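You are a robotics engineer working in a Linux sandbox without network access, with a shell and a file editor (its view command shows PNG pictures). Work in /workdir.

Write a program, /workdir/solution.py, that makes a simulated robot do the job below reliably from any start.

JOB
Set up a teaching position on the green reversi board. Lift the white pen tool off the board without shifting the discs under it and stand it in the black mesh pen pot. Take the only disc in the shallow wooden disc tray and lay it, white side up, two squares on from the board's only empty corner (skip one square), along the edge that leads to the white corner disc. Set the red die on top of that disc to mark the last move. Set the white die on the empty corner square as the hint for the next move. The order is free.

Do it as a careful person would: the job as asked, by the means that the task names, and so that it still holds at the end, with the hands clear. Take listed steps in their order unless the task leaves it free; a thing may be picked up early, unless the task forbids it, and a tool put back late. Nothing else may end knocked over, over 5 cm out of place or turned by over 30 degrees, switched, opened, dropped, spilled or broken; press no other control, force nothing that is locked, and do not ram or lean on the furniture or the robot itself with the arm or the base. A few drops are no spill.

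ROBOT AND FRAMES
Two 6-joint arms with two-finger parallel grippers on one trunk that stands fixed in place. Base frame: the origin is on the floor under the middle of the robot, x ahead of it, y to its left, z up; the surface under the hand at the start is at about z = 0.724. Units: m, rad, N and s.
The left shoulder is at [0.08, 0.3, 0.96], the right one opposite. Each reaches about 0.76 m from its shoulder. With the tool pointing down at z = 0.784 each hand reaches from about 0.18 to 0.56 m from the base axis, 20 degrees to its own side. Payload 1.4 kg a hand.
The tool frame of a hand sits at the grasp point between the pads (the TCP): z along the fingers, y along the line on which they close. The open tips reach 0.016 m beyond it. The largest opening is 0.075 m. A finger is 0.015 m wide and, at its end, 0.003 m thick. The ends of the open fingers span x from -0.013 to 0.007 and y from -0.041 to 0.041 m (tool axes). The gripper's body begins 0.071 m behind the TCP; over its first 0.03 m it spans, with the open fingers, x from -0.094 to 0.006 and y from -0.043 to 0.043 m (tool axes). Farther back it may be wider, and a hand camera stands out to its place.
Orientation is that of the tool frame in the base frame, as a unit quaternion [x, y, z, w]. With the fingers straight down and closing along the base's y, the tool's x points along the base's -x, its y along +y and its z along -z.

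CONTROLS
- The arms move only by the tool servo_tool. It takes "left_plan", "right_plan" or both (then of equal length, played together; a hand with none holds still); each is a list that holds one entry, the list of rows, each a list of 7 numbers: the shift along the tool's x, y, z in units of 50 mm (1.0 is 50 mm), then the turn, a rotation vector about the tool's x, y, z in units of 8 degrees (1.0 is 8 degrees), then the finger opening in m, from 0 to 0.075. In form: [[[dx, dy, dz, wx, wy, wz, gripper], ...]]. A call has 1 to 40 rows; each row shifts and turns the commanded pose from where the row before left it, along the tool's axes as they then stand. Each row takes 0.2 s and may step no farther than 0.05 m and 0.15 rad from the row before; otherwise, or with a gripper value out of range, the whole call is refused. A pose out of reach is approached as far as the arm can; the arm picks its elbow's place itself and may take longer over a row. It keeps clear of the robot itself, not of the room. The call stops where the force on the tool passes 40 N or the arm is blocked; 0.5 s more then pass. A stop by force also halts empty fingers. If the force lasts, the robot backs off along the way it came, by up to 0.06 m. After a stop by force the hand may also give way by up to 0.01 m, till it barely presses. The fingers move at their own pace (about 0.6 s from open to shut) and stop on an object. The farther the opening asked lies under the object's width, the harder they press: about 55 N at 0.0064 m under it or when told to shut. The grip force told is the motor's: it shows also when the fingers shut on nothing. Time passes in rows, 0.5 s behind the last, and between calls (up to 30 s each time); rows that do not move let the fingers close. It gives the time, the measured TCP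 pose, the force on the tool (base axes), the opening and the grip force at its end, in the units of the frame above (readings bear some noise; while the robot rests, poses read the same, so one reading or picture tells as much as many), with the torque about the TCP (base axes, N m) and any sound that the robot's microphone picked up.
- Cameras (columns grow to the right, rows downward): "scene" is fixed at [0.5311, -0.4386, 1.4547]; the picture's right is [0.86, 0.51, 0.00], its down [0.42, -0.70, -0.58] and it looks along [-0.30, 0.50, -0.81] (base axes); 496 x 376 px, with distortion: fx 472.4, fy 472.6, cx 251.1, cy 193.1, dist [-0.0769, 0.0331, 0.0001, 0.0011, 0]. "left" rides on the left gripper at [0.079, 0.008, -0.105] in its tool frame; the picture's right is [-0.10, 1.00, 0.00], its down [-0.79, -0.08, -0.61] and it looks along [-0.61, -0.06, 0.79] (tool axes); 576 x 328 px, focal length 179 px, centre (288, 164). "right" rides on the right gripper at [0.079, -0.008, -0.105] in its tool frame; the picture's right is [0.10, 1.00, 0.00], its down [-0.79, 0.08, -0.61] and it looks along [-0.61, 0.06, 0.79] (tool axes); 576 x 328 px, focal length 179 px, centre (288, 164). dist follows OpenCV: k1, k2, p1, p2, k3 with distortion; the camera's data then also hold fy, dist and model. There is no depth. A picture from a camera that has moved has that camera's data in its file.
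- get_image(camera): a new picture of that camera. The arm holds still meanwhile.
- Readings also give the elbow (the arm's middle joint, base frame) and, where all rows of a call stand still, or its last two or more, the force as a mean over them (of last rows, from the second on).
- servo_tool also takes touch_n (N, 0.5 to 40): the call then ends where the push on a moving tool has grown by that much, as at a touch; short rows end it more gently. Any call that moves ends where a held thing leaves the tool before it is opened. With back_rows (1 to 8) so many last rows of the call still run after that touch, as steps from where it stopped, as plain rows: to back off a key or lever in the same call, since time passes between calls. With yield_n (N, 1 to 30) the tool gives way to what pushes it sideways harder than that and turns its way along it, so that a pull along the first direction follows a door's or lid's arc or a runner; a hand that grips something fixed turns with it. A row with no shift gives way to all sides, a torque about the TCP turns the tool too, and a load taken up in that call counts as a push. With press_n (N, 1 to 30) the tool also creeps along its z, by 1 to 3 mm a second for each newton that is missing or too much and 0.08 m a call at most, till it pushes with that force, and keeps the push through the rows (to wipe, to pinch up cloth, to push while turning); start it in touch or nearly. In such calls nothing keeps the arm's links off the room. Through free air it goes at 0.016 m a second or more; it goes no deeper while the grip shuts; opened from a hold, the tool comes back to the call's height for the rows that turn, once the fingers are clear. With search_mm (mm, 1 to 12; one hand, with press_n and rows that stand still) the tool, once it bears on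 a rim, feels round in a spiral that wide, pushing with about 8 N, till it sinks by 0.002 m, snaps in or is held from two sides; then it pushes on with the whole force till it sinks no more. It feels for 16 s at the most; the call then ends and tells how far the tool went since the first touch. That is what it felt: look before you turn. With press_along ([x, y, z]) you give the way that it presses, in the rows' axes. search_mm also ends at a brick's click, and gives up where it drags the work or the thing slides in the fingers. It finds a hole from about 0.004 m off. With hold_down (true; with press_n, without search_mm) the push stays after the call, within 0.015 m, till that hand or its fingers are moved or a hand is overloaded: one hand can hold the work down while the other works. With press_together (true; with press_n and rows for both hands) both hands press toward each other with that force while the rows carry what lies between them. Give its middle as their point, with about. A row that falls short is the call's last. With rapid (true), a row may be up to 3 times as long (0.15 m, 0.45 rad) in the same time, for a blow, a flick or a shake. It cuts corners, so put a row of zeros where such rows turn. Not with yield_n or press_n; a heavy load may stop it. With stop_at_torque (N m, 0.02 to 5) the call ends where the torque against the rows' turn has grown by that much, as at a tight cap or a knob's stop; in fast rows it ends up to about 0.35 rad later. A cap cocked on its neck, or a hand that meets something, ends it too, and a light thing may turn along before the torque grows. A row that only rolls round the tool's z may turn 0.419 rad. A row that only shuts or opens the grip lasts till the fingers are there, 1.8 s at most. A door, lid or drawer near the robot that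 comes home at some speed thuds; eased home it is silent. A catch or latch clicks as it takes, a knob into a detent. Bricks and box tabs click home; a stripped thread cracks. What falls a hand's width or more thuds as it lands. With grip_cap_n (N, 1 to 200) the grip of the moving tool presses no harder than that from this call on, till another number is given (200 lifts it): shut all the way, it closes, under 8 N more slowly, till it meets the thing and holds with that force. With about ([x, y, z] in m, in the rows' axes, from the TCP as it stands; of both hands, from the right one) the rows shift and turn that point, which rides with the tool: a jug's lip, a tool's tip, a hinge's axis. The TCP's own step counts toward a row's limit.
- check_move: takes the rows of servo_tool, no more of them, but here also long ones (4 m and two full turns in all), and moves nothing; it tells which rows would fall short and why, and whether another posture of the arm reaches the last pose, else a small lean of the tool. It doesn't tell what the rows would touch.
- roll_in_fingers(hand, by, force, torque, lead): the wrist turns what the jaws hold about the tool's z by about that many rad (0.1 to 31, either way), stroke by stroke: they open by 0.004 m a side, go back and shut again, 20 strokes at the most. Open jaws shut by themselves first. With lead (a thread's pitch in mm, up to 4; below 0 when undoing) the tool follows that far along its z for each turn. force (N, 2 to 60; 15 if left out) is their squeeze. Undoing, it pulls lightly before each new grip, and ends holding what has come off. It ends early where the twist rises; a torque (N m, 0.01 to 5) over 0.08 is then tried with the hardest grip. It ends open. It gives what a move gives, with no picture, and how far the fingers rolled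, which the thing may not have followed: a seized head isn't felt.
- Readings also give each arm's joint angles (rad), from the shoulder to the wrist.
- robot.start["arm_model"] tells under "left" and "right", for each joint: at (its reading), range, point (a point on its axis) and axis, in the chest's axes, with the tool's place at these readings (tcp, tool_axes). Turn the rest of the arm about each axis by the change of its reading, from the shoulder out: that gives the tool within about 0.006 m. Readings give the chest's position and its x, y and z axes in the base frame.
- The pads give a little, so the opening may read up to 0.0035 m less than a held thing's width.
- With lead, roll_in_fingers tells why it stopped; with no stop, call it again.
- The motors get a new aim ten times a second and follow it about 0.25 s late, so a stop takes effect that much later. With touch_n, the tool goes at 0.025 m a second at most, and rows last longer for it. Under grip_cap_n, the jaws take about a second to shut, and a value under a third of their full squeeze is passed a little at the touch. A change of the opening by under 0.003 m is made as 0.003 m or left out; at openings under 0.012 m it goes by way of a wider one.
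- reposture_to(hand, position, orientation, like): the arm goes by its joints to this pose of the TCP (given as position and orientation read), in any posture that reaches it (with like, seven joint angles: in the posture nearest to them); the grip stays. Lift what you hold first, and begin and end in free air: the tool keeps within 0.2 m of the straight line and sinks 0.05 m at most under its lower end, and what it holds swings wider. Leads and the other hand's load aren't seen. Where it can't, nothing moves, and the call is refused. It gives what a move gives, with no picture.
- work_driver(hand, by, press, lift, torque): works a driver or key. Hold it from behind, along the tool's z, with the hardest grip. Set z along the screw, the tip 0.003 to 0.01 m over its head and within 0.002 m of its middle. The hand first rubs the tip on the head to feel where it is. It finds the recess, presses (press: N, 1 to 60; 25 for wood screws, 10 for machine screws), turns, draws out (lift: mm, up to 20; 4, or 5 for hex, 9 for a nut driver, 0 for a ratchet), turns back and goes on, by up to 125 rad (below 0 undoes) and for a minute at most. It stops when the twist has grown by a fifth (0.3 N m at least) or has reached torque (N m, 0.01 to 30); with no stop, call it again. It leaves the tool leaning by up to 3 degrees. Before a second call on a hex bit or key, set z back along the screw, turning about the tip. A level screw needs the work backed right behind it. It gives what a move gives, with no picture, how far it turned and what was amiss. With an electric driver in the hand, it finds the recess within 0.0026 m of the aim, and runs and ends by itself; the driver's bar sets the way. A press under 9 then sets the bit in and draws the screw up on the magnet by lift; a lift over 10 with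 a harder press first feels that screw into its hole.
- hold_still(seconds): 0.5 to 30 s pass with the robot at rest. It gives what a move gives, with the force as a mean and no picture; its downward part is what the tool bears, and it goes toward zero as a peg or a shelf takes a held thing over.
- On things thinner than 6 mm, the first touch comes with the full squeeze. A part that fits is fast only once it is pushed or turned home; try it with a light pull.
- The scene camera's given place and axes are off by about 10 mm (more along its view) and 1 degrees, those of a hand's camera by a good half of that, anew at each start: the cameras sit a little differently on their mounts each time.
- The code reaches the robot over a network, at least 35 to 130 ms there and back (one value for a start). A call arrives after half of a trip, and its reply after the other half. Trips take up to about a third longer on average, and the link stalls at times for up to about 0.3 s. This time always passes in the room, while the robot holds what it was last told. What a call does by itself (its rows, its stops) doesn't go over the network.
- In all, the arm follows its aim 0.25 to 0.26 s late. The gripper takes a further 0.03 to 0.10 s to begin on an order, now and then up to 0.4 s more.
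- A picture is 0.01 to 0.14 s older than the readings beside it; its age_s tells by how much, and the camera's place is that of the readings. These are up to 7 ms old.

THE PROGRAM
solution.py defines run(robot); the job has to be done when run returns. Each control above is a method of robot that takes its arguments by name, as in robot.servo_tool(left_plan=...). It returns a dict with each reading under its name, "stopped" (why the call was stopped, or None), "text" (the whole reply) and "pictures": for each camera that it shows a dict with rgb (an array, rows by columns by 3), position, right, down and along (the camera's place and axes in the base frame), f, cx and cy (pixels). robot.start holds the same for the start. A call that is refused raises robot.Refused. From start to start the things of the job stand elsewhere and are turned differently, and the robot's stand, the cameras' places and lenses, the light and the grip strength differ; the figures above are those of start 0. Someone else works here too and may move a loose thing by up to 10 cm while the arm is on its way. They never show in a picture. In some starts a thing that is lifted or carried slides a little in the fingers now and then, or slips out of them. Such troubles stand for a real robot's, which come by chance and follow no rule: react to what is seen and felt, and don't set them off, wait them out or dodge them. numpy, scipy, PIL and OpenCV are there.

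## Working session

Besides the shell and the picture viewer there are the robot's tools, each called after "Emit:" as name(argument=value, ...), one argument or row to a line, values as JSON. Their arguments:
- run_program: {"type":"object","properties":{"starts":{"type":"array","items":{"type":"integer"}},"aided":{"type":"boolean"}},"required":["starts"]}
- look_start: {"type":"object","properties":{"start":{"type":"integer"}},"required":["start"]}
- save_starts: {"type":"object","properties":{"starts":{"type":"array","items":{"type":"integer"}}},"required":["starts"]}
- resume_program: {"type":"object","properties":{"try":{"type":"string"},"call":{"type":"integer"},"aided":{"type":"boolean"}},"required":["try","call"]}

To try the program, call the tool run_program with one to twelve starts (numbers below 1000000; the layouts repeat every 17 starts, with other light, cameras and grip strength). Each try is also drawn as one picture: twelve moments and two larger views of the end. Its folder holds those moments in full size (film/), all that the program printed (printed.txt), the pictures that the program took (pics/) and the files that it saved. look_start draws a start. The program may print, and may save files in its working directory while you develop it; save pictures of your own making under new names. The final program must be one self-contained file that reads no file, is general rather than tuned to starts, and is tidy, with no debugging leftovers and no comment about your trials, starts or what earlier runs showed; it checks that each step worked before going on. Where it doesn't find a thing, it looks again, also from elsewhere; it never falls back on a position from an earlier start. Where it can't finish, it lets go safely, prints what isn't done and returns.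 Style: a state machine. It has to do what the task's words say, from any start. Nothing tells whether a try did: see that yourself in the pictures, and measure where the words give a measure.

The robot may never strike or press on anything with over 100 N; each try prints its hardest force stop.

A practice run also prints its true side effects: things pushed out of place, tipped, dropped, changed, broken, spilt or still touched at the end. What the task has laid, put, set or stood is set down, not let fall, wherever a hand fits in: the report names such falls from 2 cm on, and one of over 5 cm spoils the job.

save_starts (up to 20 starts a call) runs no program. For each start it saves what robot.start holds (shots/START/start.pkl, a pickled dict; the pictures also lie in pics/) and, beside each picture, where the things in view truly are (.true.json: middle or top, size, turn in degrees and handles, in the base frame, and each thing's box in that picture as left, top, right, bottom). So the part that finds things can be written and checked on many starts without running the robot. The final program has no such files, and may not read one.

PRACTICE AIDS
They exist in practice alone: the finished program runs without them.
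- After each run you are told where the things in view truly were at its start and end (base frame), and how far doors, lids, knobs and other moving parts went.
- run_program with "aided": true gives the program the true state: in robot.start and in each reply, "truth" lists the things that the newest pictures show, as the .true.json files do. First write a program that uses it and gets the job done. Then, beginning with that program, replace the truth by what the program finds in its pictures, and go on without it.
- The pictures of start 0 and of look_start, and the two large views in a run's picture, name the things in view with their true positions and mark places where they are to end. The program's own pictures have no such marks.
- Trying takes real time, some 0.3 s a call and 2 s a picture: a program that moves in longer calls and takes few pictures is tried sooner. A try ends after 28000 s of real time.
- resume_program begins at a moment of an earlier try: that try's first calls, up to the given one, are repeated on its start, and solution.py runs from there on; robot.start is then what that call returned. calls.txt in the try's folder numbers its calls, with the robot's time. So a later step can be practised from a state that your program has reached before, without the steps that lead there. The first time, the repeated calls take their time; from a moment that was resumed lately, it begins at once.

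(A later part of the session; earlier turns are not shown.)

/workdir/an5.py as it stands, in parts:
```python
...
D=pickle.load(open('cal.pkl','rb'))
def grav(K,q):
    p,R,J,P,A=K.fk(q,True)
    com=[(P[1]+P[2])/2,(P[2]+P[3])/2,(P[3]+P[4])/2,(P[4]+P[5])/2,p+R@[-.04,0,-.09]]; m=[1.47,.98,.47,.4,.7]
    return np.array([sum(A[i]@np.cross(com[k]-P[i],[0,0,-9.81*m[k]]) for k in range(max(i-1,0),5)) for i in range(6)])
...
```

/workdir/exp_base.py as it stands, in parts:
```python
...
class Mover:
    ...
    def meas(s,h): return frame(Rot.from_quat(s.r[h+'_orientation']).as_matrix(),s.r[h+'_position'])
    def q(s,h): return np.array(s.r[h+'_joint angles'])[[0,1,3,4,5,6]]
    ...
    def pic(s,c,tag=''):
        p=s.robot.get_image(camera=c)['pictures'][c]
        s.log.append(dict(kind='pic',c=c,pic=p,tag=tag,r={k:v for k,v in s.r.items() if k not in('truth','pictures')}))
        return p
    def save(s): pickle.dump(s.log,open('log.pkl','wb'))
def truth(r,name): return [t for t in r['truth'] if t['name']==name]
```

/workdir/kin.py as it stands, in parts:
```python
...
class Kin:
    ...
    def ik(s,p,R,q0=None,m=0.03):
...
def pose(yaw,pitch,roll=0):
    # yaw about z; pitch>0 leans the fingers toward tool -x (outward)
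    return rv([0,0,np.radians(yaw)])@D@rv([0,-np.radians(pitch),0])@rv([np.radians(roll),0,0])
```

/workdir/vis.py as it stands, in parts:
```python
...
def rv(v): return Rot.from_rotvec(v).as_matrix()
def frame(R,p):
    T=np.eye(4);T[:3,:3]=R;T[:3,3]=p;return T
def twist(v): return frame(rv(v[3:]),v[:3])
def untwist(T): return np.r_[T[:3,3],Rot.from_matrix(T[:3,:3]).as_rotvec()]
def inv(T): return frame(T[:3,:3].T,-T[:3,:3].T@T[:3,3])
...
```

```bash
cd /workdir; cat > exp3.py <<'E'
def run(robot):
    m=Mover(robot); a8=np.array(truth(robot.start,'board square a eight')[0]['top'])
    park={'left':frame(pose(0,0),[.28,.38,.98]),'right':frame(pose(0,0),[.28,-.45,.98])}
    def go(h,R,p,**k):
        T=frame(R,p); r=m.go(h,T,T,T,T,**k); return r
    def show(t): print(t,m.r['time'],m.r['stopped'],m.r['left_position'],m.r['left_wrist_force'],m.r.get('left_mean force'),m.r['left_moment'],m.cmd['left'][:3,3])
    for h in park: m.go(h,park[h])
    m.pic('scene')
    go('left',pose(0,0),[.40,.02,.86]); m.pic('left')
    go('right',pose(90,30),[.43,-.15,.93]);go('right',pose(90,45),[.43,-.07,.90]); m.pic('right','side'); m.pic('scene')
    go('left',pose(0,0),[.40,.02,.86],grip=0.0); m.pic('right','side');m.pic('left')
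    go('right',pose(90,45),[.41,-.12,.90]);m.pic('right','side')
    go('left',pose(-90,0),[.41,.08,.86],grip=0.075); m.pic('right','front');m.pic('left')
    go('left',pose(-90,0),[.41,.08,.86],grip=0.03); m.pic('right','front');m.pic('left')
    go('right',pose(90,30),[.41,-.2,.95]); m.go('right',park['right'])
    for pitch in (0,15,30,-15):
        R=pose(-60,pitch); p=a8+[.06,-.005,0]
        go('left',R,p+[0,0,.09],grip=0.02); m.pic('left')
        go('left',R,p+[0,0,.04]); m.pic('left'); show('hover')
        m.go('left',frame(R,p+[0,0,0.0]),step=0.002,touch_n=4); show('touch %d'%pitch)
        m.r=robot.hold_still(seconds=0.5); show('hold'); m.pic('left','touch%d'%pitch)
        m.cmd['left']=m.meas('left')
        for i in range(3):
            T=m.cmd['left'].copy(); T[2,3]-=.003; m.go('left',T,T,T); show('press')
        m.pic('left','press%d'%pitch)
        go('left',R,p+[0,0,.09]); show('up')
    m.save()
E
cat kin.py vis.py exp_base.py exp3.py > solution.py
```

```text
(no output)
```

Emit:
run_program(
  starts=[2],
  aided=true,
)

```text
start 2: the program ran to its end; ended at 75 s after 70 calls; force stops 0; side effects: none; picture: runs/004_start2/film.png
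truly, at the start (base frame, m): pen tool middle [0.369, -0.211, 0.76], turned -90.0 degrees; pen pot top [0.43, 0.29, 0.728], turned -90.0 degrees; reversi disc middle [0.34, 0.15, 0.733], turned -90.0 degrees; board square a six top [0.407, -0.043, 0.748], turned -90.0 degrees; dice middle [0.47, 0.198, 0.732], turned 134.0 degrees; dice middle [0.428, 0.15, 0.732], turned 129.0 degrees; board square a eight top [0.323, -0.043, 0.748], turned -90.0 degrees; pencil middle [0.447, 0.29, 0.801], turned -90.0 degrees; pen pot middle [0.43, 0.29, 0.773], turned -90.0 degrees; reversi disc middle [0.365, -0.083, 0.751], turned 179.0 degrees; reversi disc middle [0.322, -0.129, 0.751], turned 78.0 degrees; reversi disc middle [0.363, -0.127, 0.751], turned -70.0 degrees; reversi disc middle [0.407, -0.126, 0.751], turned 142.0 degrees; reversi disc middle [0.321, -0.168, 0.751], turned -171.0 degrees; reversi disc middle [0.364, -0.17, 0.751], turned 41.0 degrees; reversi disc middle [0.452, -0.085, 0.751], turned -80.0 degrees
truly, at the end (base frame, m): pen tool middle [0.369, -0.211, 0.76], turned -90.0 degrees; pen pot top [0.43, 0.29, 0.728], turned -90.0 degrees; reversi disc middle [0.34, 0.15, 0.733], turned -90.0 degrees; board square a six top [0.407, -0.043, 0.748], turned -90.0 degrees; dice middle [0.47, 0.198, 0.732], turned 134.0 degrees; dice middle [0.428, 0.15, 0.732], turned 129.0 degrees; board square a eight top [0.323, -0.043, 0.748], turned -90.0 degrees; reversi disc middle [0.365, -0.083, 0.751], turned 179.0 degrees; reversi disc middle [0.452, -0.085, 0.751], turned -80.0 degrees; reversi disc middle [0.407, -0.126, 0.751], turned 142.0 degrees; reversi disc middle [0.363, -0.127, 0.751], turned -70.0 degrees; reversi disc middle [0.45, -0.127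, 0.751], turned -6.0 degrees; reversi disc middle [0.322, -0.129, 0.751], turned 78.0 degrees; reversi disc middle [0.495, -0.083, 0.751], turned 169.0 degrees; reversi disc middle [0.411, -0.168, 0.751], turned -144.0 degrees; reversi disc middle [0.364, -0.17, 0.751], turned 41.0 degrees
ress 47.7 None [0.3824, -0.0493, 0.7898] [0.9, -1.7, 0.8] [1.53, -2.08, 0.54] [0.03, 0.01, -0.03] [ 0.3817 -0.0484  0.787 ]
press 48.9 None [0.3831, -0.0503, 0.7893] [0.5, -1.4, 1.1] [1.0, -1.63, 1.64] [0.0, 0.04, 0.04] [ 0.3817 -0.0484  0.784 ]
press 50.0 None [0.3831, -0.0506, 0.7873] [-2.1, 1.6, 2.0] [-2.61, 2.68, 1.87] [0.03, -0.01, 0.04] [ 0.3817 -0.0484  0.781 ]
up 51.6 None [0.3812, -0.0448, 0.8294] [0.0, -0.9, -1.8] [-0.35, -0.24, -1.99] [0.01, -0.05, 0.08] [ 0.383 -0.048  0.838]
hover 55.0 None [0.3854, -0.0497, 0.7937] [-1.0, -0.8, 1.3] [-0.59, -0.61, 2.03] [0.03, 0.01, 0.06] [ 0.383 -0.048  0.788]
STOP stopped in row 12 (left hand): the force on the tool changed by as much as was asked; the commanded pose now lies on the row's line, as far along as the tool got
touch 30 58.0 stopped in row 12 (left hand): the force on the tool changed by as much as was asked; the commanded pose now lies on the row's line, as far along as the tool got [0.3846, -0.0485, 0.7754] [2.8, -3.7, -1.1] None [0.07, 0.04, 0.05] [ 0.383 -0.048  0.748]
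hold 59.1 None [0.3835, -0.0486, 0.7749] [1.2, -1.8, -0.4] [1.53, -1.85, -0.65] [-0.01, -0.06, 0.03] [ 0.383 -0.048  0.748]
press 60.4 None [0.3839, -0.049, 0.7749] [1.3, 0.1, 0.7] [0.73, -0.92, 0.68] [0.03, -0.02, 0.03] [ 0.3835 -0.0486  0.7719]
press 61.5 None [0.3845, -0.0494, 0.7743] [0.8, -0.7, 1.0] [0.48, -0.62, 1.54] [0.04, -0.02, 0.02] [ 0.3835 -0.0486  0.7689]
press 62.7 None [0.3846, -0.0498, 0.7725] [-1.2, 0.8, 1.7] [-1.18, 1.25, 2.53] [0.13, 0.05, 0.03] [ 0.3835 -0.0486  0.7659]
up 64.6 None [0.3816, -0.0444, 0.8303] [-0.3, -1.2, -1.1] [-0.52, 0.1, -2.64] [0.0, -0.05, 0.02] [ 0.383 -0.048  0.838]
hover 68.0 None [0.3911, -0.0561, 0.7919] [-1.4, 1.4, 0.2] [-1.54, 2.47, 0.68] [-0.13, -0.05, -0.01] [ 0.383 -0.048  0.788]
touch -15 69.4 None [0.3885, -0.0539, 0.785] [0.3, -0.5, -0.2] None [0.02, 0.05, -0.02] [ 0.383 -0.048  0.748]
hold 70.4 None [0.3883, -0.0538, 0.7848] [0.1, 0.1, 0.8] [0.35, 0.43, 0.52] [0.0, 0.07, -0.02] [ 0.383 -0.048  0.748]
press 71.7 None [0.3884, -0.0541, 0.783] [-3.5, 4.8, 0.1] [-0.97, 1.64, 0.05] [-0.09, -0.01, -0.01] [ 0.3883 -0.0538  0.7818]
press 72.8 None [0.3855, -0.0511, 0.7694] [5.5, -3.9, -1.6] [5.15, -5.18, -2.06] [0.01, 0.09, -0.04] [ 0.3883 -0.0538  0.7788]
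press 74.0 None [0.3885, -0.0555, 0.7772] [-2.6, 3.6, 1.2] [-3.1, 4.19, 0.95] [-0.09, 0.02, -0.03] [ 0.3883 -0.0538  0.7758]
up 74.9 None [0.3883, -0.0551, 0.7792] [0.7, 0.3, 0.4] None [0.0, -0.02, -0.01] [ 0.383 -0.048  0.838]
```

```bash
cd /workdir; cut -c1-330 runs/004_start2/printed.txt | grep -v ^STOP | sed 's/stopped in row/row/; s/the force on the tool changed.*tool got/TOUCH/' | head -18; python3 - <<'E'
import pickle,cv2,numpy as np
L=pickle.load(open('runs/004_start2/log.pkl','rb'))
P=[e['pic']['rgb'][...,::-1] for e in L if e['kind']=='pic' and e['tag'] in('side','front')]
P=[P[0],P[2],P[3],P[4]]
P=[np.clip(255*(p/255.)**0.6,0,255).astype(np.uint8)[:,100:476] for p in P]
cv2.imwrite('v/a.png',cv2.resize(np.vstack([np.hstack(P[:2]),np.hstack(P[2:])]),None,fx=2,fy=2,interpolation=cv2.INTER_CUBIC))
E
```

```text
hover 33.3 None [0.3845, -0.0476, 0.789] [2.3, -2.6, 0.9] [1.95, -1.71, 0.65] [-0.05, 0.02, -0.04] [ 0.383 -0.048  0.788]
touch 0 34.4 row 2 (left hand): TOUCH [0.3841, -0.0471, 0.7891] [-3.8, 5.0, -0.6] None [-0.04, -0.03, -0.07] [ 0.383 -0.048  0.748]
hold 35.4 None [0.3842, -0.0475, 0.7892] [1.8, -0.6, 0.1] [1.14, -0.81, -0.04] [0.02, 0.03, -0.01] [ 0.383 -0.048  0.748]
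press 36.6 None [0.3849, -0.048, 0.788] [2.7, -2.1, 0.3] [3.78, -3.88, 0.12] [0.06, -0.02, -0.02] [ 0.3842 -0.0475  0.7862]
press 37.8 None [0.3844, -0.0475, 0.7838] [4.0, -3.7, 0.7] [4.22, -3.85, 0.51] [0.03, 0.0, -0.07] [ 0.3842 -0.0475  0.7832]
press 39.0 None [0.3844, -0.0478, 0.7814] [1.7, -1.4, 0.0] [1.88, -2.27, 0.2] [0.02, 0.05, -0.02] [ 0.3842 -0.0475  0.7802]
up 40.6 None [0.3836, -0.0476, 0.8354] [-2.3, 3.9, -0.9] [-2.39, 3.6, -1.03] [-0.03, -0.01, -0.03] [ 0.383 -0.048  0.838]
hover 44.0 None [0.3839, -0.0516, 0.7958] [0.5, -0.9, 2.1] [-0.22, -0.28, 1.85] [0.09, 0.01, 0.02] [ 0.383 -0.048  0.788]
touch 15 45.4 row 4 (left hand): TOUCH [0.3809, -0.0489, 0.7902] [1.9, -1.2, -1.3] None [0.08, 0.02, -0.03] [ 0.383 -0.048  0.748]
hold 46.5 None [0.3817, -0.0484, 0.79] [2.1, -2.6, 0.0] [2.26, -2.97, -0.37] [0.08, 0.0, 0.04] [ 0.383 -0.048  0.748]
press 47.7 None [0.3824, -0.0493, 0.7898] [0.9, -1.7, 0.8] [1.53, -2.08, 0.54] [0.03, 0.01, -0.03] [ 0.3817 -0.0484  0.787 ]
press 48.9 None [0.3831, -0.0503, 0.7893] [0.5, -1.4, 1.1] [1.0, -1.63, 1.64] [0.0, 0.04, 0.04] [ 0.3817 -0.0484  0.784 ]
press 50.0 None [0.3831, -0.0506, 0.7873] [-2.1, 1.6, 2.0] [-2.61, 2.68, 1.87] [0.03, -0.01, 0.04] [ 0.3817 -0.0484  0.781 ]
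up 51.6 None [0.3812, -0.0448, 0.8294] [0.0, -0.9, -1.8] [-0.35, -0.24, -1.99] [0.01, -0.05, 0.08] [ 0.383 -0.048  0.838]
hover 55.0 None [0.3854, -0.0497, 0.7937] [-1.0, -0.8, 1.3] [-0.59, -0.61, 2.03] [0.03, 0.01, 0.06] [ 0.383 -0.048  0.788]
touch 30 58.0 row 12 (left hand): TOUCH [0.3846, -0.0485, 0.7754] [2.8, -3.7, -1.1] None [0.07, 0.04, 0.05] [ 0.383 -0.048  0.748]
hold 59.1 None [0.3835, -0.0486, 0.7749] [1.2, -1.8, -0.4] [1.53, -1.85, -0.65] [-0.01, -0.06, 0.03] [ 0.383 -0.048  0.748]
press 60.4 None [0.3839, -0.049, 0.7749] [1.3, 0.1, 0.7] [0.73, -0.92, 0.68] [0.03, -0.02, 0.03] [ 0.3835 -0.0486  0.7719]
```

View /workdir/v/a.png

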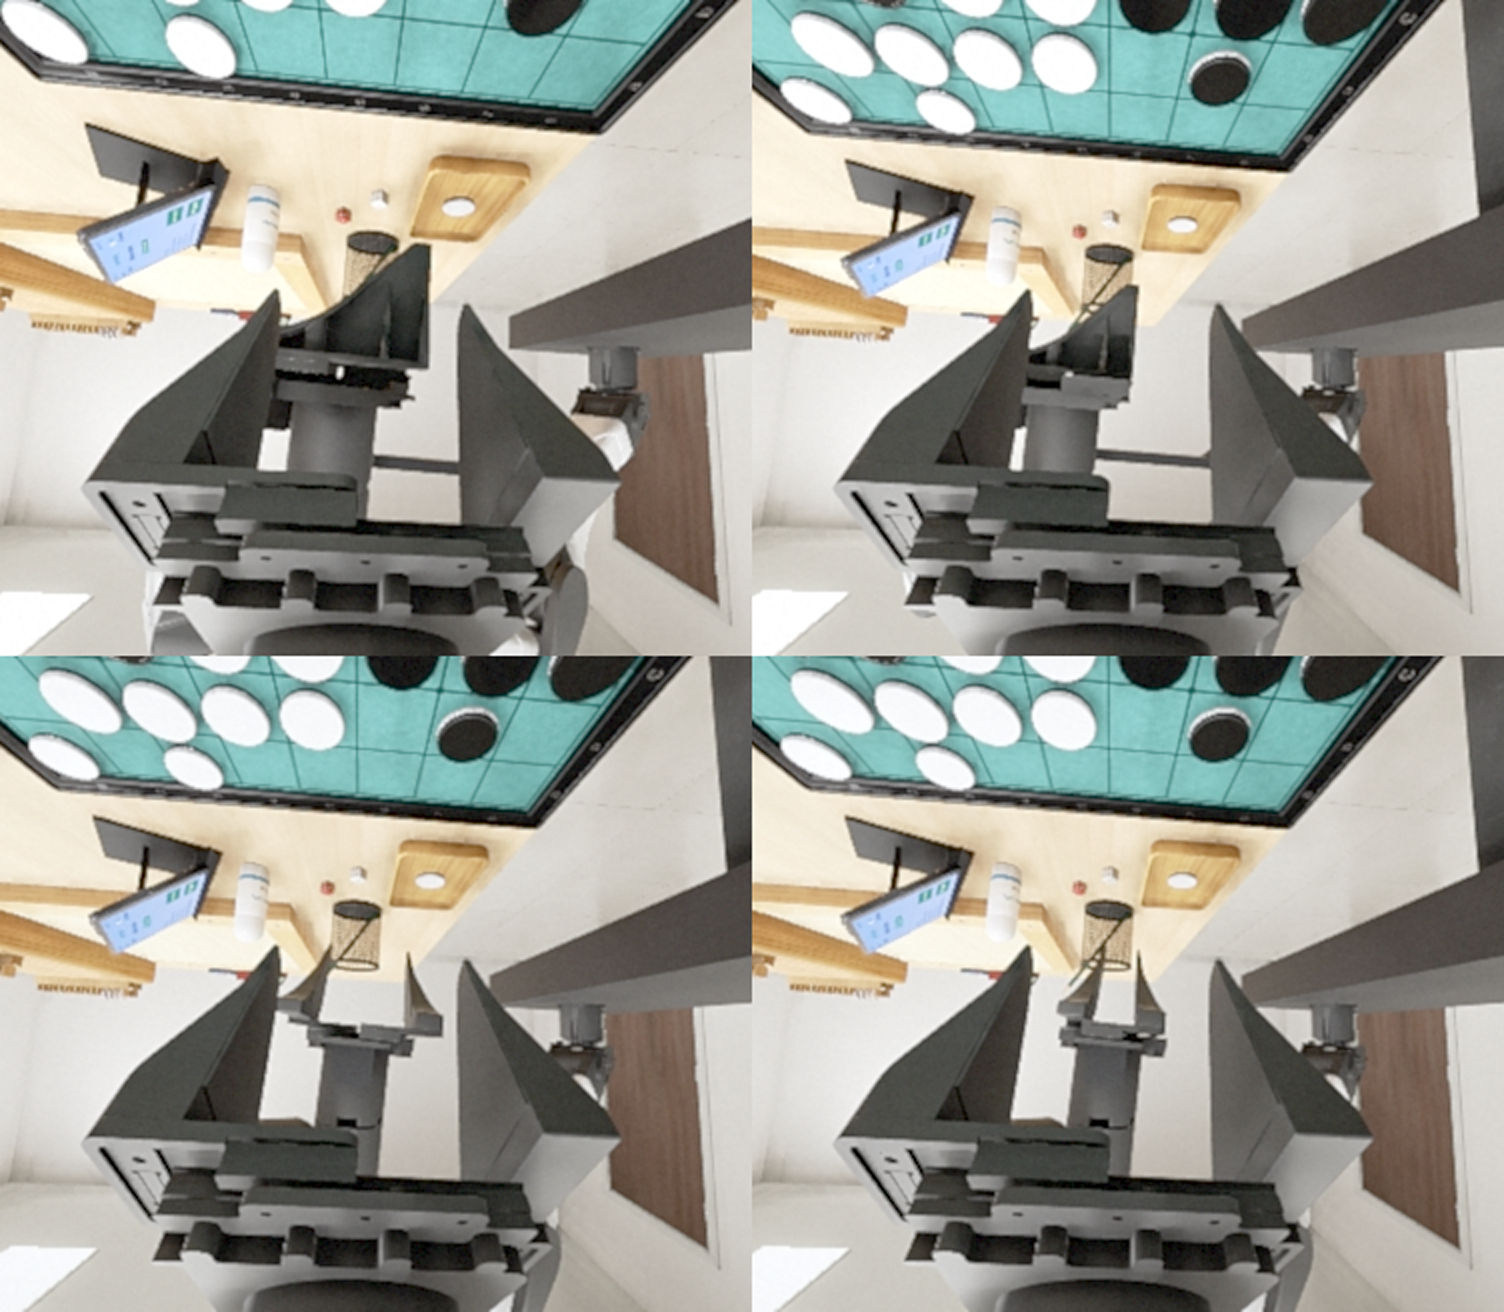

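```bash
cd /workdir; cat > exp4.py <<'E'
def run(robot):
    m=Mover(robot); h='left'; K=m.K[h]
    m.cmd[h][:3,:3]=D; m.cmd['right'][:3,:3]=D
    m.go('right',frame(pose(0,0),[.28,-.45,.98]))
    np.set_printoptions(precision=0,suppress=True,linewidth=200)
    fk=lambda q:frame(*K.fk(q)[::-1])
    for p,R in (([.48,-.05,.85],pose(-50,25)),([.36,.05,.85],pose(-40,10))):
        q0=K.ik(np.array(p),R)[0]; m.go(h,fk(q0),fk(q0),fk(q0)); a=0
        for d in [5]*7+[-5]*14+[5]*7:
            a+=d; q=q0+a*1e-3*np.array([1,-1,-1,1,1,1]); T=fk(q); m.go(h,T,T)
            ms=m.meas(h); qm=K.ik(ms[:3,3],ms[:3,:3],q,m=0)[0]; J=K.fk(q,True)[2]
            w=np.r_[m.r[h+'_wrist_force'],m.r[h+'_moment']]
            print(a,'q',(m.q(h)-q0)*1e3,'lag',(q-m.q(h))*1e3,'tau',J.T@w*100)
    m.save()
E
cat kin.py vis.py exp_base.py exp4.py > solution.py
```

```text
(no output)
```

Emit:
run_program(
  starts=[5],
)

```text
start 5: the program ran to its end; ended at 64 s after 59 calls; force stops 0; side effects: none; picture: runs/005_start5/film.png
truly, at the start (base frame, m): pen tool middle [0.469, -0.211, 0.76], turned -90.0 degrees; pen pot top [0.53, 0.29, 0.728], turned -90.0 degrees; reversi disc middle [0.44, 0.15, 0.733], turned -90.0 degrees; board square a six top [0.507, -0.043, 0.748], turned -90.0 degrees; dice middle [0.421, 0.031, 0.732], turned -73.0 degrees; dice middle [0.521, 0.155, 0.732], turned 110.0 degrees; board square a eight top [0.423, -0.043, 0.748], turned -90.0 degrees; reversi disc middle [0.421, -0.168, 0.751], turned -171.0 degrees; reversi disc middle [0.422, -0.129, 0.751], turned 78.0 degrees; reversi disc middle [0.424, -0.21, 0.751], turned -60.0 degrees; reversi disc middle [0.464, -0.17, 0.751], turned 41.0 degrees; reversi disc middle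 [0.463, -0.127, 0.751], turned -70.0 degrees; reversi disc middle [0.465, -0.209, 0.751], turned 115.0 degrees; reversi disc middle [0.421, -0.253, 0.751], turned -23.0 degrees; reversi disc middle [0.465, -0.083, 0.751], turned 179.0 degrees; reversi disc middle [0.467, -0.251, 0.751], turned -134.0 degrees
truly, at the end (base frame, m): pen tool middle [0.469, -0.211, 0.76], turned -90.0 degrees; pen pot top [0.53, 0.29, 0.728], turned -90.0 degrees; reversi disc middle [0.44, 0.15, 0.733], turned -90.0 degrees; board square a six top [0.507, -0.043, 0.748], turned -90.0 degrees; dice middle [0.421, 0.031, 0.732], turned -73.0 degrees; dice middle [0.521, 0.155, 0.732], turned 110.0 degrees; board square a eight top [0.423, -0.043, 0.748], turned -90.0 degrees; disc tray middle [0.44, 0.15, 0.733], turned -90.0 degrees; reversi disc middle [0.465, -0.083, 0.751], turned 179.0 degrees; reversi disc middle [0.422, -0.129, 0.751], turned 78.0 degrees; reversi disc middle [0.463, -0.127, 0.751], turned -70.0 degrees; reversi disc middle [0.421, -0.168, 0.751], turned -171.0 degrees; reversi disc middle [0.507, -0.126, 0.751], turned 142.0 degrees; reversi disc middle [0.552, -0.085, 0.751], turned -80.0 degrees; reversi disc middle [0.464, -0.17, 0.751], turned 41.0 degrees; reversi disc middle [0.55, -0.127, 0.751], turned -6.0 degrees
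 5.   0.  10.] tau [-36.  65.  20. -22.  12.  -7.]
30 q [ 28. -19. -20.  21.  30.  19.] lag [  2. -11. -10.   9.   0.  11.] tau [-30.  55. -18. -50.  13.  -7.]
35 q [ 35. -24. -22.  23.  37.  29.] lag [ -0. -11. -13.  12.  -2.   6.] tau [-15.  92.  42. -18.   5.  -4.]
30 q [ 31. -28. -18.  14.  36.  27.] lag [ -1.  -2. -12.  16.  -6.   3.] tau [ -22.  -53. -146. -103.    7.   -2.]
25 q [ 29. -26. -16.  14.  36.  27.] lag [ -4.   1.  -9.  11. -11.  -2.] tau [ 52.  21. -12. -26. -21.   7.]
20 q [ 21. -26. -11.   9.  25.  24.] lag [-1.  6. -9. 11. -5. -4.] tau [ 2. 22. 67. 51. -2. -2.]
15 q [ 19. -26. -11.   7.  25.  17.] lag [ -4.  11.  -4.   8. -10.  -2.] tau [ 23. -52. -36.  -2.  -5.   2.]
10 q [ 15. -26.  -2.  -1.  25.  15.] lag [ -5.  16.  -8.  11. -15.  -5.] tau [ 39. -87. -80. -19. -14.  10.]
5 q [ 10. -21.  -2.  -3.  20.   6.] lag [ -5.  16.  -3.   8. -15.  -1.] tau [ 18. -24.  31.  41.  -6.   6.]
0 q [  1. -17.   3. -10.  10.   1.] lag [ -1.  17.  -3.  10. -10.  -1.] tau [ 29. -38. -48. -20. -11.   5.]
-5 q [ -2.  -7.  12. -10.   4.  -7.] lag [-3. 12. -7.  5. -9.  2.] tau [-8. 43. 69. 40. 10. -5.]
-10 q [ -6.  -5.  12. -21.   1.  -9.] lag [ -4.  15.  -2.  11. -11.  -1.] tau [ -1.  17. 130. 105.   0.   6.]
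-15 q [ -7.  -3.  20. -28.   3.  -9.] lag [ -8.  18.  -5.  13. -18.  -6.] tau [ 33. -47. -34.  -2. -11.   7.]
-20 q [-18.   6.  20. -28. -11. -16.] lag [-2. 14.  0.  8. -9. -4.] tau [ -6. -66. -42.   1.   3.   9.]
-25 q [-20.  11.  27. -31. -13. -23.] lag [ -5.  14.  -2.   6. -12.  -2.] tau [ -8. -32.   2.  21.   5.   1.]
-30 q [-27.  13.  36. -41. -22. -27.] lag [-3. 17. -6. 11. -8. -3.] tau [ 5. -2. 78. 73.  0.  6.]
-35 q [-32.  19.  38. -43. -24. -37.] lag [ -3.  16.  -3.   8. -11.   2.] tau [ 42. -24.  43.  52. -15.   8.]
-30 q [-30.  19.  38. -41. -24. -37.] lag [-0. 11. -8. 11. -6.  7.] tau [ 53.  37.  65.  37. -23.   6.]
-25 q [-27.  18.  33. -35. -24. -30.] lag [ 2.  7. -8. 10. -1.  5.] tau [  4. -12. -17.  -6.  -4.  -1.]
-20 q [-20.  18.  33. -33. -13. -28.] lag [ -0.   2. -13.  13.  -7.   8.] tau [ 7. 28. 30.  8. -4. -6.]
-15 q [-16.  18.  26. -24. -13. -23.] lag [  1.  -3. -11.   9.  -2.   8.] tau [-5. 77. 81. 30.  4. -6.]
-10 q [-13.  18.  19. -21. -11. -21.] lag [ 3. -8. -9. 11.  1. 11.] tau [  6.  26. -49. -60.  -5.  -1.]
-5 q [ -9.  16.  17. -15.  -6. -13.] lag [  4. -11. -12.  10.   1.   8.] tau [-17.  78.  58.   5.   2.  -2.]
0 q [ -2.  13.  10. -10.  -3.  -9.] lag [  2. -13. -10.  10.   3.   9.] tau [-41.  64.  33. -10.  19.  -7.]
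```

```bash
cd /workdir; sed 's/\.//g; s/  */ /g' runs/005_start5/printed.txt | head -34
```

```text
5 q [ 4 -22 6 -4 14 3] lag [ 1 17 -11 9 -9 2] tau [-11 13 47 48 5 9]
10 q [ 11 -20 -2 -2 16 5] lag [-1 10 -8 12 -6 5] tau [ -18 -63 -109 -88 8 -5]
15 q [ 14 -20 -2 5 16 9] lag [ 1 5 -13 10 -1 6] tau [-15 146 161 101 2 1]
20 q [ 18 -22 -6 10 18 9] lag [ 2 2 -14 10 2 11] tau [10 53 62 39 -3 -3]
25 q [ 25 -22 -13 12 25 19] lag [ 0 -3 -12 13 -0 6] tau [ -47 -56 -136 -123 14 -9]
30 q [ 28 -22 -16 21 26 23] lag [ 2 -8 -14 9 4 7] tau [ 50 120 81 25 -18 1]
35 q [ 35 -25 -23 26 39 30] lag [ 0 -10 -12 9 -4 5] tau [ -35 12 -82 -101 6 -6]
30 q [ 32 -25 -16 17 35 30] lag [ -2 -5 -14 13 -5 -0] tau [ -28 -54 -189 -185 10 -8]
25 q [ 30 -27 -11 17 30 23] lag [ -5 2 -14 8 -5 2] tau [-31 173 263 204 7 6]
20 q [ 26 -27 -9 7 30 21] lag [ -6 7 -11 13 -10 -1] tau [-14 -30 -18 -3 2 3]
15 q [ 21 -27 -1 5 28 19] lag [ -6 12 -14 10 -13 -4] tau [ 34 78 174 154 -6 12]
10 q [ 12 -27 -1 -0 14 10] lag [-2 17 -9 10 -4 -0] tau [20 -4 13 19 -7 7]
5 q [ 9 -27 12 -9 14 7] lag [ -4 22 -17 14 -9 -2] tau [ 17 -106 -74 -22 -3 9]
0 q [ 4 -22 19 -14 7 -2] lag [ -4 22 -19 14 -7 2] tau [ 44 72 181 165 -9 10]
-5 q [ -0 -17 20 -21 5 -5] lag [ -5 22 -15 16 -10 -0] tau [ 55 50 132 119 -13 9]
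-10 q [ -7 -11 27 -19 -7 -12] lag [ -3 21 -17 9 -3 2] tau [ 69 141 287 241 -15 18]
-15 q [-10 -10 31 -32 -7 -14] lag [ -5 25 -16 17 -8 -1] tau [ 25 -84 -68 -30 -7 9]
-20 q [-17 3 33 -30 -12 -17] lag [ -3 17 -13 10 -8 -3] tau [ 19 95 183 152 -4 8]
-25 q [-21 3 33 -35 -15 -26] lag [ -4 22 -8 10 -10 1] tau [ 65 -34 18 41 -17 8]
-30 q [-26 6 43 -42 -17 -28] lag [ -4 24 -13 12 -13 -2] tau [ 16 -33 -26 -9 -2 6]
-35 q [-30 13 47 -46 -22 -37] lag [ -5 22 -12 11 -13 2] tau [ 28 27 114 110 -8 8]
-30 q [-28 17 38 -37 -22 -35] lag [-2 13 -8 7 -8 5] tau [ -9 -3 89 100 7 2]
-25 q [-26 17 26 -26 -22 -35] lag [ 1 8 -1 1 -3 10] tau [ 48 102 189 154 -14 4]
-20 q [-23 17 27 -30 -19 -24] lag [ 3 3 -7 10 -1 4] tau [-40 91 91 51 11 -3]
-15 q [-17 17 26 -30 -17 -24] lag [ 2 -2 -11 15 2 9] tau [ 25 -40 -129 -121 -7 -5]
-10 q [-12 15 24 -23 -10 -14] lag [ 2 -5 -14 13 -0 4] tau [ 5 -72 -188 -170 -2 -9]
-5 q [ -9 17 12 -11 -8 -14] lag [ 4 -12 -7 6 3 9] tau [-18 96 120 81 8 -3]
0 q [ -2 10 12 -14 2 -4] lag [ 2 -10 -12 14 -2 4] tau [ 2 -81 -199 -179 -2 -11]
5 q [ 3 7 1 -3 3 -2] lag [ 2 -12 -6 8 2 7] tau [ 6 -1 -64 -59 -3 -6]
10 q [ 8 -3 -1 -3 8 0] lag [ 2 -7 -9 13 2 10] tau [ -4 26 -40 -50 1 -3]
15 q [14 -3 -2 6 18 12] lag [ 1 -12 -13 9 -3 3] tau [-24 90 62 3 6 -4]
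20 q [ 19 -10 -6 7 25 13] lag [ 1 -10 -14 13 -5 7] tau [-33 63 63 20 12 -3]
25 q [ 21 -10 -18 20 25 15] lag [ 4 -15 -7 5 0 10] tau [-36 65 20 -22 12 -7]
30 q [ 28 -19 -20 21 30 19] lag [ 2 -11 -10 9 0 11] tau [-30 55 -18 -50 13 -7]
```

```bash
cd /workdir; cat > an9.py <<'E'
from vis import *
from kin import *
np.set_printoptions(precision=1,suppress=True,linewidth=200)
L=pickle.load(open('runs/005_start5/log.pkl','rb'))[1:]
for e in L[0:58:2]:
    r=e['r'];T=frame(Rot.from_quat(r['left_orientation']).as_matrix(),r['left_position'])
    print(r['time'],(T[:3,3]-e['cmd'][:3,3])*1e3,untwist(inv(e['cmd'])@T)[3:]*1e3,r['left_wrist_force'],r['left_moment'])
E
python3 an9.py
cat > exp5.py <<'E'
def run(robot):
    m=Mover(robot); h='left'; K=m.K[h]
    m.go('right',frame(pose(0,0),[.28,-.45,.98]))
    np.set_printoptions(precision=1,suppress=True,linewidth=200)
    rng=np.random.default_rng(0)
    def err(T):
        M=m.meas(h); return M[:3,3]+M[:3,:3]@[0,0,.012]-T[:3,3]-T[:3,:3]@[0,0,.012]
    def to(T,g=1,rest=1,**k):
        M=m.meas(h); C=m.cmd[h]; w=Rot.from_matrix(T[:3,:3]@M[:3,:3].T).as_rotvec()
        N=frame(rv(w*g)@C[:3,:3],C[:3,3]+g*(T[:3,3]-M[:3,3])); m.go(h,*([N]*(1+rest)),**k)
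    for i in range(10):
        p=np.array([rng.uniform(.35,.48),rng.uniform(-.08,.1),.83]); R=pose(rng.uniform(-70,-20),rng.uniform(22,30))
        T=frame(R,p+[0,0,.07]); m.go(h,T,T)
        out=[]
        if i%2:
            for dz in (.04,.02,.01,.004,0):
                T=frame(R,p+[0,0,dz]); to(T,step=.01); out.append(err(T)*1e3)
        else:
            T=frame(R,p+[0,0,.02])
            for k in range(4): to(T,step=.01); out.append(err(T)*1e3)
            T=frame(R,p); to(T,step=.004); out.append(err(T)*1e3)
        for k in range(3): to(T,g=.8); out.append(err(T)*1e3)
        print(i%2,*out)
        m.go(h,frame(R,p+[0,0,.07]))
E
cat kin.py vis.py exp_base.py exp5.py > solution.py
```

```text
5.8 [0.4 2.8 4.9] [-15.   -9.   -3.5] [-7.3, 5.6, 0.1] [0.05, 0.02, -0.04]
7.8 [ 2.5 -0.2  4. ] [-10.  -14.6   5.4] [3.0, -2.1, 0.5] [0.03, -0.01, 0.0]
9.8 [ 0.4  1.7 -3.2] [-0.6  2.   8.9] [-1.3, 1.0, -0.8] [-0.03, -0.04, -0.05]
11.8 [-1.1  2.2 -8.1] [ 4.4 13.2  5.3] [-0.9, -0.3, -2.2] [-0.03, 0.01, -0.05]
13.7 [-0.7  0.6 -6.1] [-3.4  7.8  2.5] [6.5, -5.0, -0.2] [0.05, 0.04, 0.0]
15.7 [-0.3 -1.7  1.2] [-8.5 -8.3  5.1] [0.2, 0.1, 0.6] [0.0, 0.04, 0.03]
17.7 [ 1.  -1.2  6.9] [ -7.1 -16.    2. ] [-0.8, 0.1, 0.3] [0.02, 0.05, 0.04]
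19.7 [-0.3 -1.   6.6] [ -8.  -13.5   6.8] [-5.9, 3.8, 0.1] [0.04, -0.03, 0.03]
21.7 [-0.3 -0.3  6.1] [ -6.7 -12.    5.8] [-8.9, 5.5, -0.5] [0.0, -0.1, 0.07]
23.7 [ 0.9 -0.1  5.9] [ -8.9 -11.6   2. ] [-5.2, 3.7, -0.3] [0.01, -0.02, 0.02]
25.7 [ 1.7 -1.7  9.1] [-16.3 -19.    3.9] [0.1, -0.6, 0.6] [0.05, 0.02, 0.06]
27.7 [ 1.2 -0.5  4.8] [ -8.7 -10.5  10.5] [-3.4, 2.9, 1.2] [0.05, -0.03, 0.01]
29.7 [1.8 0.7 0.3] [-1.3 -5.7  4. ] [-1.0, 1.8, -1.3] [-0.02, 0.0, -0.02]
31.7 [-0.4  2.3 -6.5] [1.  6.9 1.5] [5.7, -4.7, -0.2] [0.02, 0.04, -0.04]
33.7 [ 0.   1.7 -7.9] [-1.2  8.   2.7] [6.0, -4.9, 0.0] [0.02, 0.04, -0.06]
36.9 [-0.5  1.2 -5.8] [1.8 7.9 5.4] [1.8, -1.5, -0.7] [-0.03, 0.0, -0.06]
38.9 [-1.9  2.9 -7.6] [-3.6 16.6  4.4] [0.3, 0.6, -2.4] [-0.04, 0.02, -0.02]
40.9 [-0.1  2.6 -7. ] [ 0.3 15.5  5.8] [1.3, 0.2, -2.0] [-0.04, 0.01, -0.04]
42.8 [-1.   2.3 -7.3] [-4.1 11.1  3.7] [0.8, -0.1, -2.7] [-0.03, -0.02, -0.03]
44.8 [-0.  -0.4 -1.5] [-8.2 -7.1  2.7] [-0.2, -1.6, -0.9] [-0.02, -0.04, 0.01]
46.8 [ 1.3 -1.5  3.3] [ -7.3 -16.4   1.4] [-0.3, -0.5, 1.4] [0.04, -0.02, 0.0]
48.8 [ 2.1 -1.5  4.8] [-13.  -21.    5.4] [-1.7, 0.7, 1.1] [0.01, -0.03, 0.04]
50.8 [ 0.7 -0.4  3.1] [ -7.9 -12.1   7.2] [-1.0, 1.2, -0.6] [0.06, -0.01, -0.03]
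52.8 [ 2.5 -2.9  5.2] [-15.5 -24.5   3.4] [-0.4, -0.9, 1.3] [0.06, 0.0, 0.04]
54.8 [ 2.2 -2.   4.9] [-12.4 -19.1   3.6] [-0.5, 0.6, 1.2] [0.03, 0.0, 0.02]
56.8 [ 2.8 -1.7  4.8] [-10.  -21.8   7.4] [-2.4, 0.4, 1.4] [0.03, -0.04, 0.03]
58.8 [0.9 0.6 0.5] [-3.9 -7.3  2.9] [0.3, -0.3, 0.3] [0.0, 0.05, -0.02]
60.8 [-0.3  1.8 -3.8] [-1.1  2.4  7.7] [-0.8, 1.0, -1.7] [0.0, 0.0, -0.05]
62.8 [-1.2  3.2 -7.2] [ 2.6 11.7  3.7] [0.0, 0.6, -2.1] [-0.07, 0.01, -0.01]
```

Emit:
run_program(
  starts=[1],
)

```text
start 1: the program ran to its end; ended at 122 s after 101 calls; force stops 0; side effects: none; picture: runs/006_start1/film.png
truly, at the start (base frame, m): pen tool middle [0.419, -0.211, 0.76], turned -90.0 degrees; pen pot top [0.48, 0.29, 0.728], turned -90.0 degrees; reversi disc middle [0.39, 0.15, 0.733], turned -90.0 degrees; board square a six top [0.457, -0.043, 0.748], turned -90.0 degrees; dice middle [0.541, 0.059, 0.732], turned -10.0 degrees; dice middle [0.558, 0.12, 0.732], turned -113.0 degrees; board square a eight top [0.373, -0.043, 0.748], turned -90.0 degrees; reversi disc middle [0.372, -0.129, 0.751], turned 78.0 degrees; disc tray middle [0.39, 0.15, 0.733], turned -90.0 degrees; reversi disc middle [0.415, -0.083, 0.751], turned 179.0 degrees; reversi disc middle [0.371, -0.168, 0.751], turned -171.0 degrees; reversi disc middle [0.413, -0.126, 0.751], turned -70.0 degrees; reversi disc middle [0.414, -0.17, 0.751], turned 41.0 degrees; reversi disc middle [0.374, -0.21, 0.751], turned -60.0 degrees; reversi disc middle [0.457, -0.126, 0.751], turned 142.0 degrees; pencil middle [0.497, 0.29, 0.801], turned -90.0 degrees
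truly, at the end (base frame, m): pen tool middle [0.419, -0.211, 0.76], turned -90.0 degrees; pen pot top [0.48, 0.29, 0.728], turned -90.0 degrees; reversi disc middle [0.39, 0.15, 0.733], turned -90.0 degrees; board square a six top [0.457, -0.043, 0.748], turned -90.0 degrees; dice middle [0.541, 0.059, 0.732], turned -10.0 degrees; dice middle [0.558, 0.12, 0.732], turned -113.0 degrees; board square a eight top [0.373, -0.043, 0.748], turned -90.0 degrees; disc tray middle [0.39, 0.15, 0.733], turned -90.0 degrees; reversi disc middle [0.415, -0.083, 0.751], turned 179.0 degrees; hand gel cap middle [0.608, 0.17, 0.805], turned -70.0 degrees; reversi disc middle [0.502, -0.085, 0.751], turned -80.0 degrees; pencil middle [0.497, 0.29, 0.801], turned -90.0 degrees; reversi disc middle [0.413, -0.126, 0.751], turned -70.0 degrees; reversi disc middle [0.457, -0.126, 0.751], turned 142.0 degrees; reversi disc middle [0.372, -0.129, 0.751], turned 78.0 degrees; reversi disc middle [0.545, -0.083, 0.751], turned 169.0 degrees
0 [ 3.4 -3.   5.4] [-0.4 -0.4 -1.8] [-0.2 -0.2 -1.8] [-1.7  1.  -1.4] [ 1.4 -2.   4.8] [-0.7 -0.1 -2.1] [-0.6  0.  -2.2] [-0.6  0.4 -0.4]
1 [ 0.6 -1.9  9.8] [ 0.8 -1.   0.4] [-0.9  0.9 -0.7] [0.2 0.5 0.3] [ 0.5 -0.4 -0.1] [ 0.4  0.2 -0.7] [-0.9  0.1 -1. ] [-1.   0.4 -1. ]
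0 [-2.3  1.   7.4] [-0.3  0.1 -0.2] [-1.   0.2 -2. ] [-0.9  0.3 -2.1] [ 2.2 -0.9  4.4] [ 0.5 -0.4 -0.2] [ 0.2 -0.  -0.6] [-0.3  0.4 -1. ]
1 [ 1.3 -1.4  3.6] [-0.4  0.7 -0.7] [0.4 0.  0.6] [-0.1  0.6 -3. ] [-1.   0.5 -0.5] [ 0.6 -0.3 -0.3] [ 1.1  0.3 -0.4] [-1.3  0.5 -2. ]
0 [ 1.2 -1.2 13.8] [-2.1  0.9 -3.4] [ 0.2  1.1 -2. ] [ 0.9 -0.4 -0.9] [ 2.4 -1.3  6.3] [-1.   0.  -0.1] [-1.   0.7 -1.4] [ 0.2 -0.2 -1.2]
1 [ 1.8 -2.3 13.3] [-0.1 -0.1 -1.2] [-0.4 -0.1 -0.8] [ 0.4 -0.8  0.4] [ 0.   0.3 -0.5] [ 0.   0.4 -0.6] [ 0.   0.4 -0.6] [-0.3 -0.1 -1.6]
0 [ 2.6 -3.4  4.7] [ 0.3 -0.6 -1.1] [ 0.2 -0.7 -1. ] [-0.5  0.5 -2.6] [ 1.  -1.2  5.4] [ 0.8 -0.3  0.5] [ 0.1  0.6 -0.7] [-0.7  0.4 -1.5]
1 [-2.4  1.3  5.8] [ 1.4 -1.1  5.4] [ 0.2 -0.4 -0.6] [-0.1 -0.6 -0.1] [-0.7  0.8 -0.2] [-0.7  0.8 -0.3] [ 0.6 -0.1 -1. ] [ 0.1  0.  -1.2]
0 [ 1.4 -1.1  8.2] [-1.   0.  -1.8] [-0.7  0.3 -1.7] [-1.3  0.1 -1.5] [ 2.5 -2.6  4.8] [0.2 0.4 0.3] [0.  0.1 0.2] [0.  0.1 0.2]
1 [ 2.6 -2.3  4.7] [ 0.4  0.  -1.2] [-0.4  0.2  0.8] [-1.   0.8 -2.5] [-1.7  1.1 -1.6] [-0.2 -0.1 -1.2] [-0.1 -0.  -1.1] [ 0.  -0.  -1.2]
```

```bash
cd /workdir; cat > an10.py <<'E'
exec(open('an5.py').read().split('for d,(st,out)')[0])
X=[]
for d,(st,out) in D.items():
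  log=pickle.load(open(d+'/log.pkl','rb'))
  for h in ('left','right'):
    K=Kin(st,h); F=[f for f in out if f['c']==h]
    Q=[np.array(f['r'][h+'_joint angles'])[[0,1,3,4,5,6]] for f in F]
    fk=lambda q:frame(*K.fk(q)[::-1])
    G=[grav(K,q) for q in Q]
    lag=[K.ik(f['cmd'][:3,3],f['cmd'][:3,:3],q,m=0)[0]-q for f,q in zip(F,Q)]
    dirs=[np.sign(Q[i]-Q[i-1]) if i else 0*Q[0] for i in range(len(Q))]
    L=[np.linalg.cholesky(np.linalg.inv(np.linalg.inv(f['H'])+np.diag([.0003]*3+[.001]*3)**2)).T for f in F]
    sig=np.r_[[.005,.005,.010],[.008]*3,[.01,.02,.02,.06,.05,.05],np.array([1e-6,.002,.002,.015,.015,1e-6]),np.full(6,.003),[.015]*3,[.02]*3]
    def errs(x):
        x=x*sig; o=[]
        for f,q,g,l,l2 in zip(F,Q,G,lag,L):
            T=fk(q+x[6:12]+x[12:18]*g+x[18:24]*np.tanh(l/.003)); Rb=rv(x[27:30])
            T=frame(Rb@T[:3,:3],Rb@(T[:3,3]-K.pt[0])+K.pt[0]+x[24:27])
            o.append(l2@untwist(inv(f['true'])@T@inv(fk(q))@f['given']@twist(x[:6])))
        return np.array(o)
    x=np.zeros(30); w=np.ones(len(F))
    for it in range(6):
        r=errs(x); J=np.array([(errs(x+e)-r)/1e-3 for e in np.eye(30)*1e-3])
        if it: w=1/(1+(r**2).sum(1)/20)
        A=(J*w[:,None]**.5).reshape(30,-1); b=(r*w[:,None]**.5).ravel(); x-=np.linalg.solve(A@A.T+np.eye(30),A@b+x)
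    chi=(errs(x)**2).sum(1); x=x*sig*1e3; X.append(x); np.set_printoptions(precision=1)
    print(d[-7:],h,'chi %.1f'%np.median(chi),'off',x[6:12],'g',x[13:17],'lag',x[18:24],'t',x[24:27],'b',x[27:30],'m',x[:6])
print(np.mean(X,0),np.std(X,0))
E
python3 an10.py | sed 's/  */ /g'
```

```text
_start0 left chi 2.2 off [ -0.7 4.4 10.6 -51.3 -2.1 42.5] g [ 1. 0.4 5.1 11.6] lag [-2.5 -0.4 -0.3 -0.1 -1.1 -0.8] t [-7.9 -0.6 1.9] b [ 1.1 -23. 2.8] m [ 3.6 3.1 -9.3 -1.5 2.5 -1.3]
_start0 right chi 2.2 off [ -0.3 8.2 14.9 -101.4 -0.6 -18.6] g [ 0.7 -0.2 8.6 16.3] lag [-2.1 -0.4 -0.1 0.2 -0.9 -0.6] t [-20.7 2. 3.4] b [ -3.4 -24.3 -1. ] m [ 0.4 0.8 10. 2. 3.8 1.8]
start13 left chi 2.2 off [ -0.4 3.8 9. -13.6 -7.1 -20. ] g [ 1.1 -0.3 4.8 23.9] lag [-2.4 -0.7 -0. 0. -2. -0.8] t [-1.6 -0.9 -1.4] b [ 0.5 -24.5 1.6] m [ 0.1 -4. -3.7 -4.5 -3.8 -2.7]
start13 right chi 1.8 off [ -1.2 7.6 0.6 -5.9 -17.6 -3.1] g [ 0.8 0.8 9.1 16.8] lag [-3.2 -0.6 0.1 -0. -1.1 -0.5] t [ 1.6 -0.1 -1.5] b [ -2.7 -22.8 -4.9] m [-3.9 1.1 -1.3 6.3 -0.4 1. ]
start14 left chi 3.2 off [ -0.3 1.8 -4.4 -58.5 -9.6 70.6] g [ 0.7 0.7 1.5 18.6] lag [-3. -0.3 -0.2 -1.4 -1.1 -0.8] t [-15.6 3.2 -2.6] b [ 2.9 -16.5 1. ] m [-1.2 -3.2 7.1 -0.4 5.6 2.6]
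start14 right chi 5.4 off [ 1.1 -1.2 6.2 32.5 21.1 14.3] g [ 1.1 1.3 10.6 16.7] lag [-4.5 -1.3 -1.3 -0.8 -1.2 0.1] t [11.5 2.5 -3.3] b [ 0.2 -22.7 4.5] m [ 1.5 1.8 -8.2 7.2 1.8 1.7]
_start7 left chi 2.0 off [ 0.2 -6.3 6.8 -22. -2.6 2. ] g [ 1. -0.1 6.2 5.6] lag [-3.3 -0.9 -0.7 -0.7 -1.9 -0.7] t [-3.5 0.7 -2.7] b [ 3. -17. -0.8] m [-4.1 -1.4 -8.2 -1.1 -2.3 -0.6]
_start7 right chi 2.4 off [ -2.6 -10.5 0.8 -8.4 -42.9 58.1] g [ 1.3 0.6 12.3 15.7] lag [-3.7 -0.5 0.2 -0.3 -0.9 -0.5] t [-0.5 -5.7 -2.1] b [ -2.4 -13.2 -10.5] m [-3. 0.4 -0.3 -9. -6.2 -1.8]
[ -0.8 -0.2 -1.7 -0.1 0.1 0.1 -0.5 1. 5.6 -28.6 -7.7 18.2 0. 1. 0.4 7.3 15.6 0. -3.1 -0.6 -0.3 -0.4 -1.3 -0.6 -4.6 0.1 -1. -0.1 -20.5 -0.9] [ 2.6 2.3 6.7 5. 3.8 1.8 1. 6.2 5.8 38.1 16.9 32.5 0. 0.2 0.5 3.3 5. 0. 0.7 0.3 0.4 0.5 0.4 0.3 9.5 2.6 2.2 2.3 4. 4.5]
```

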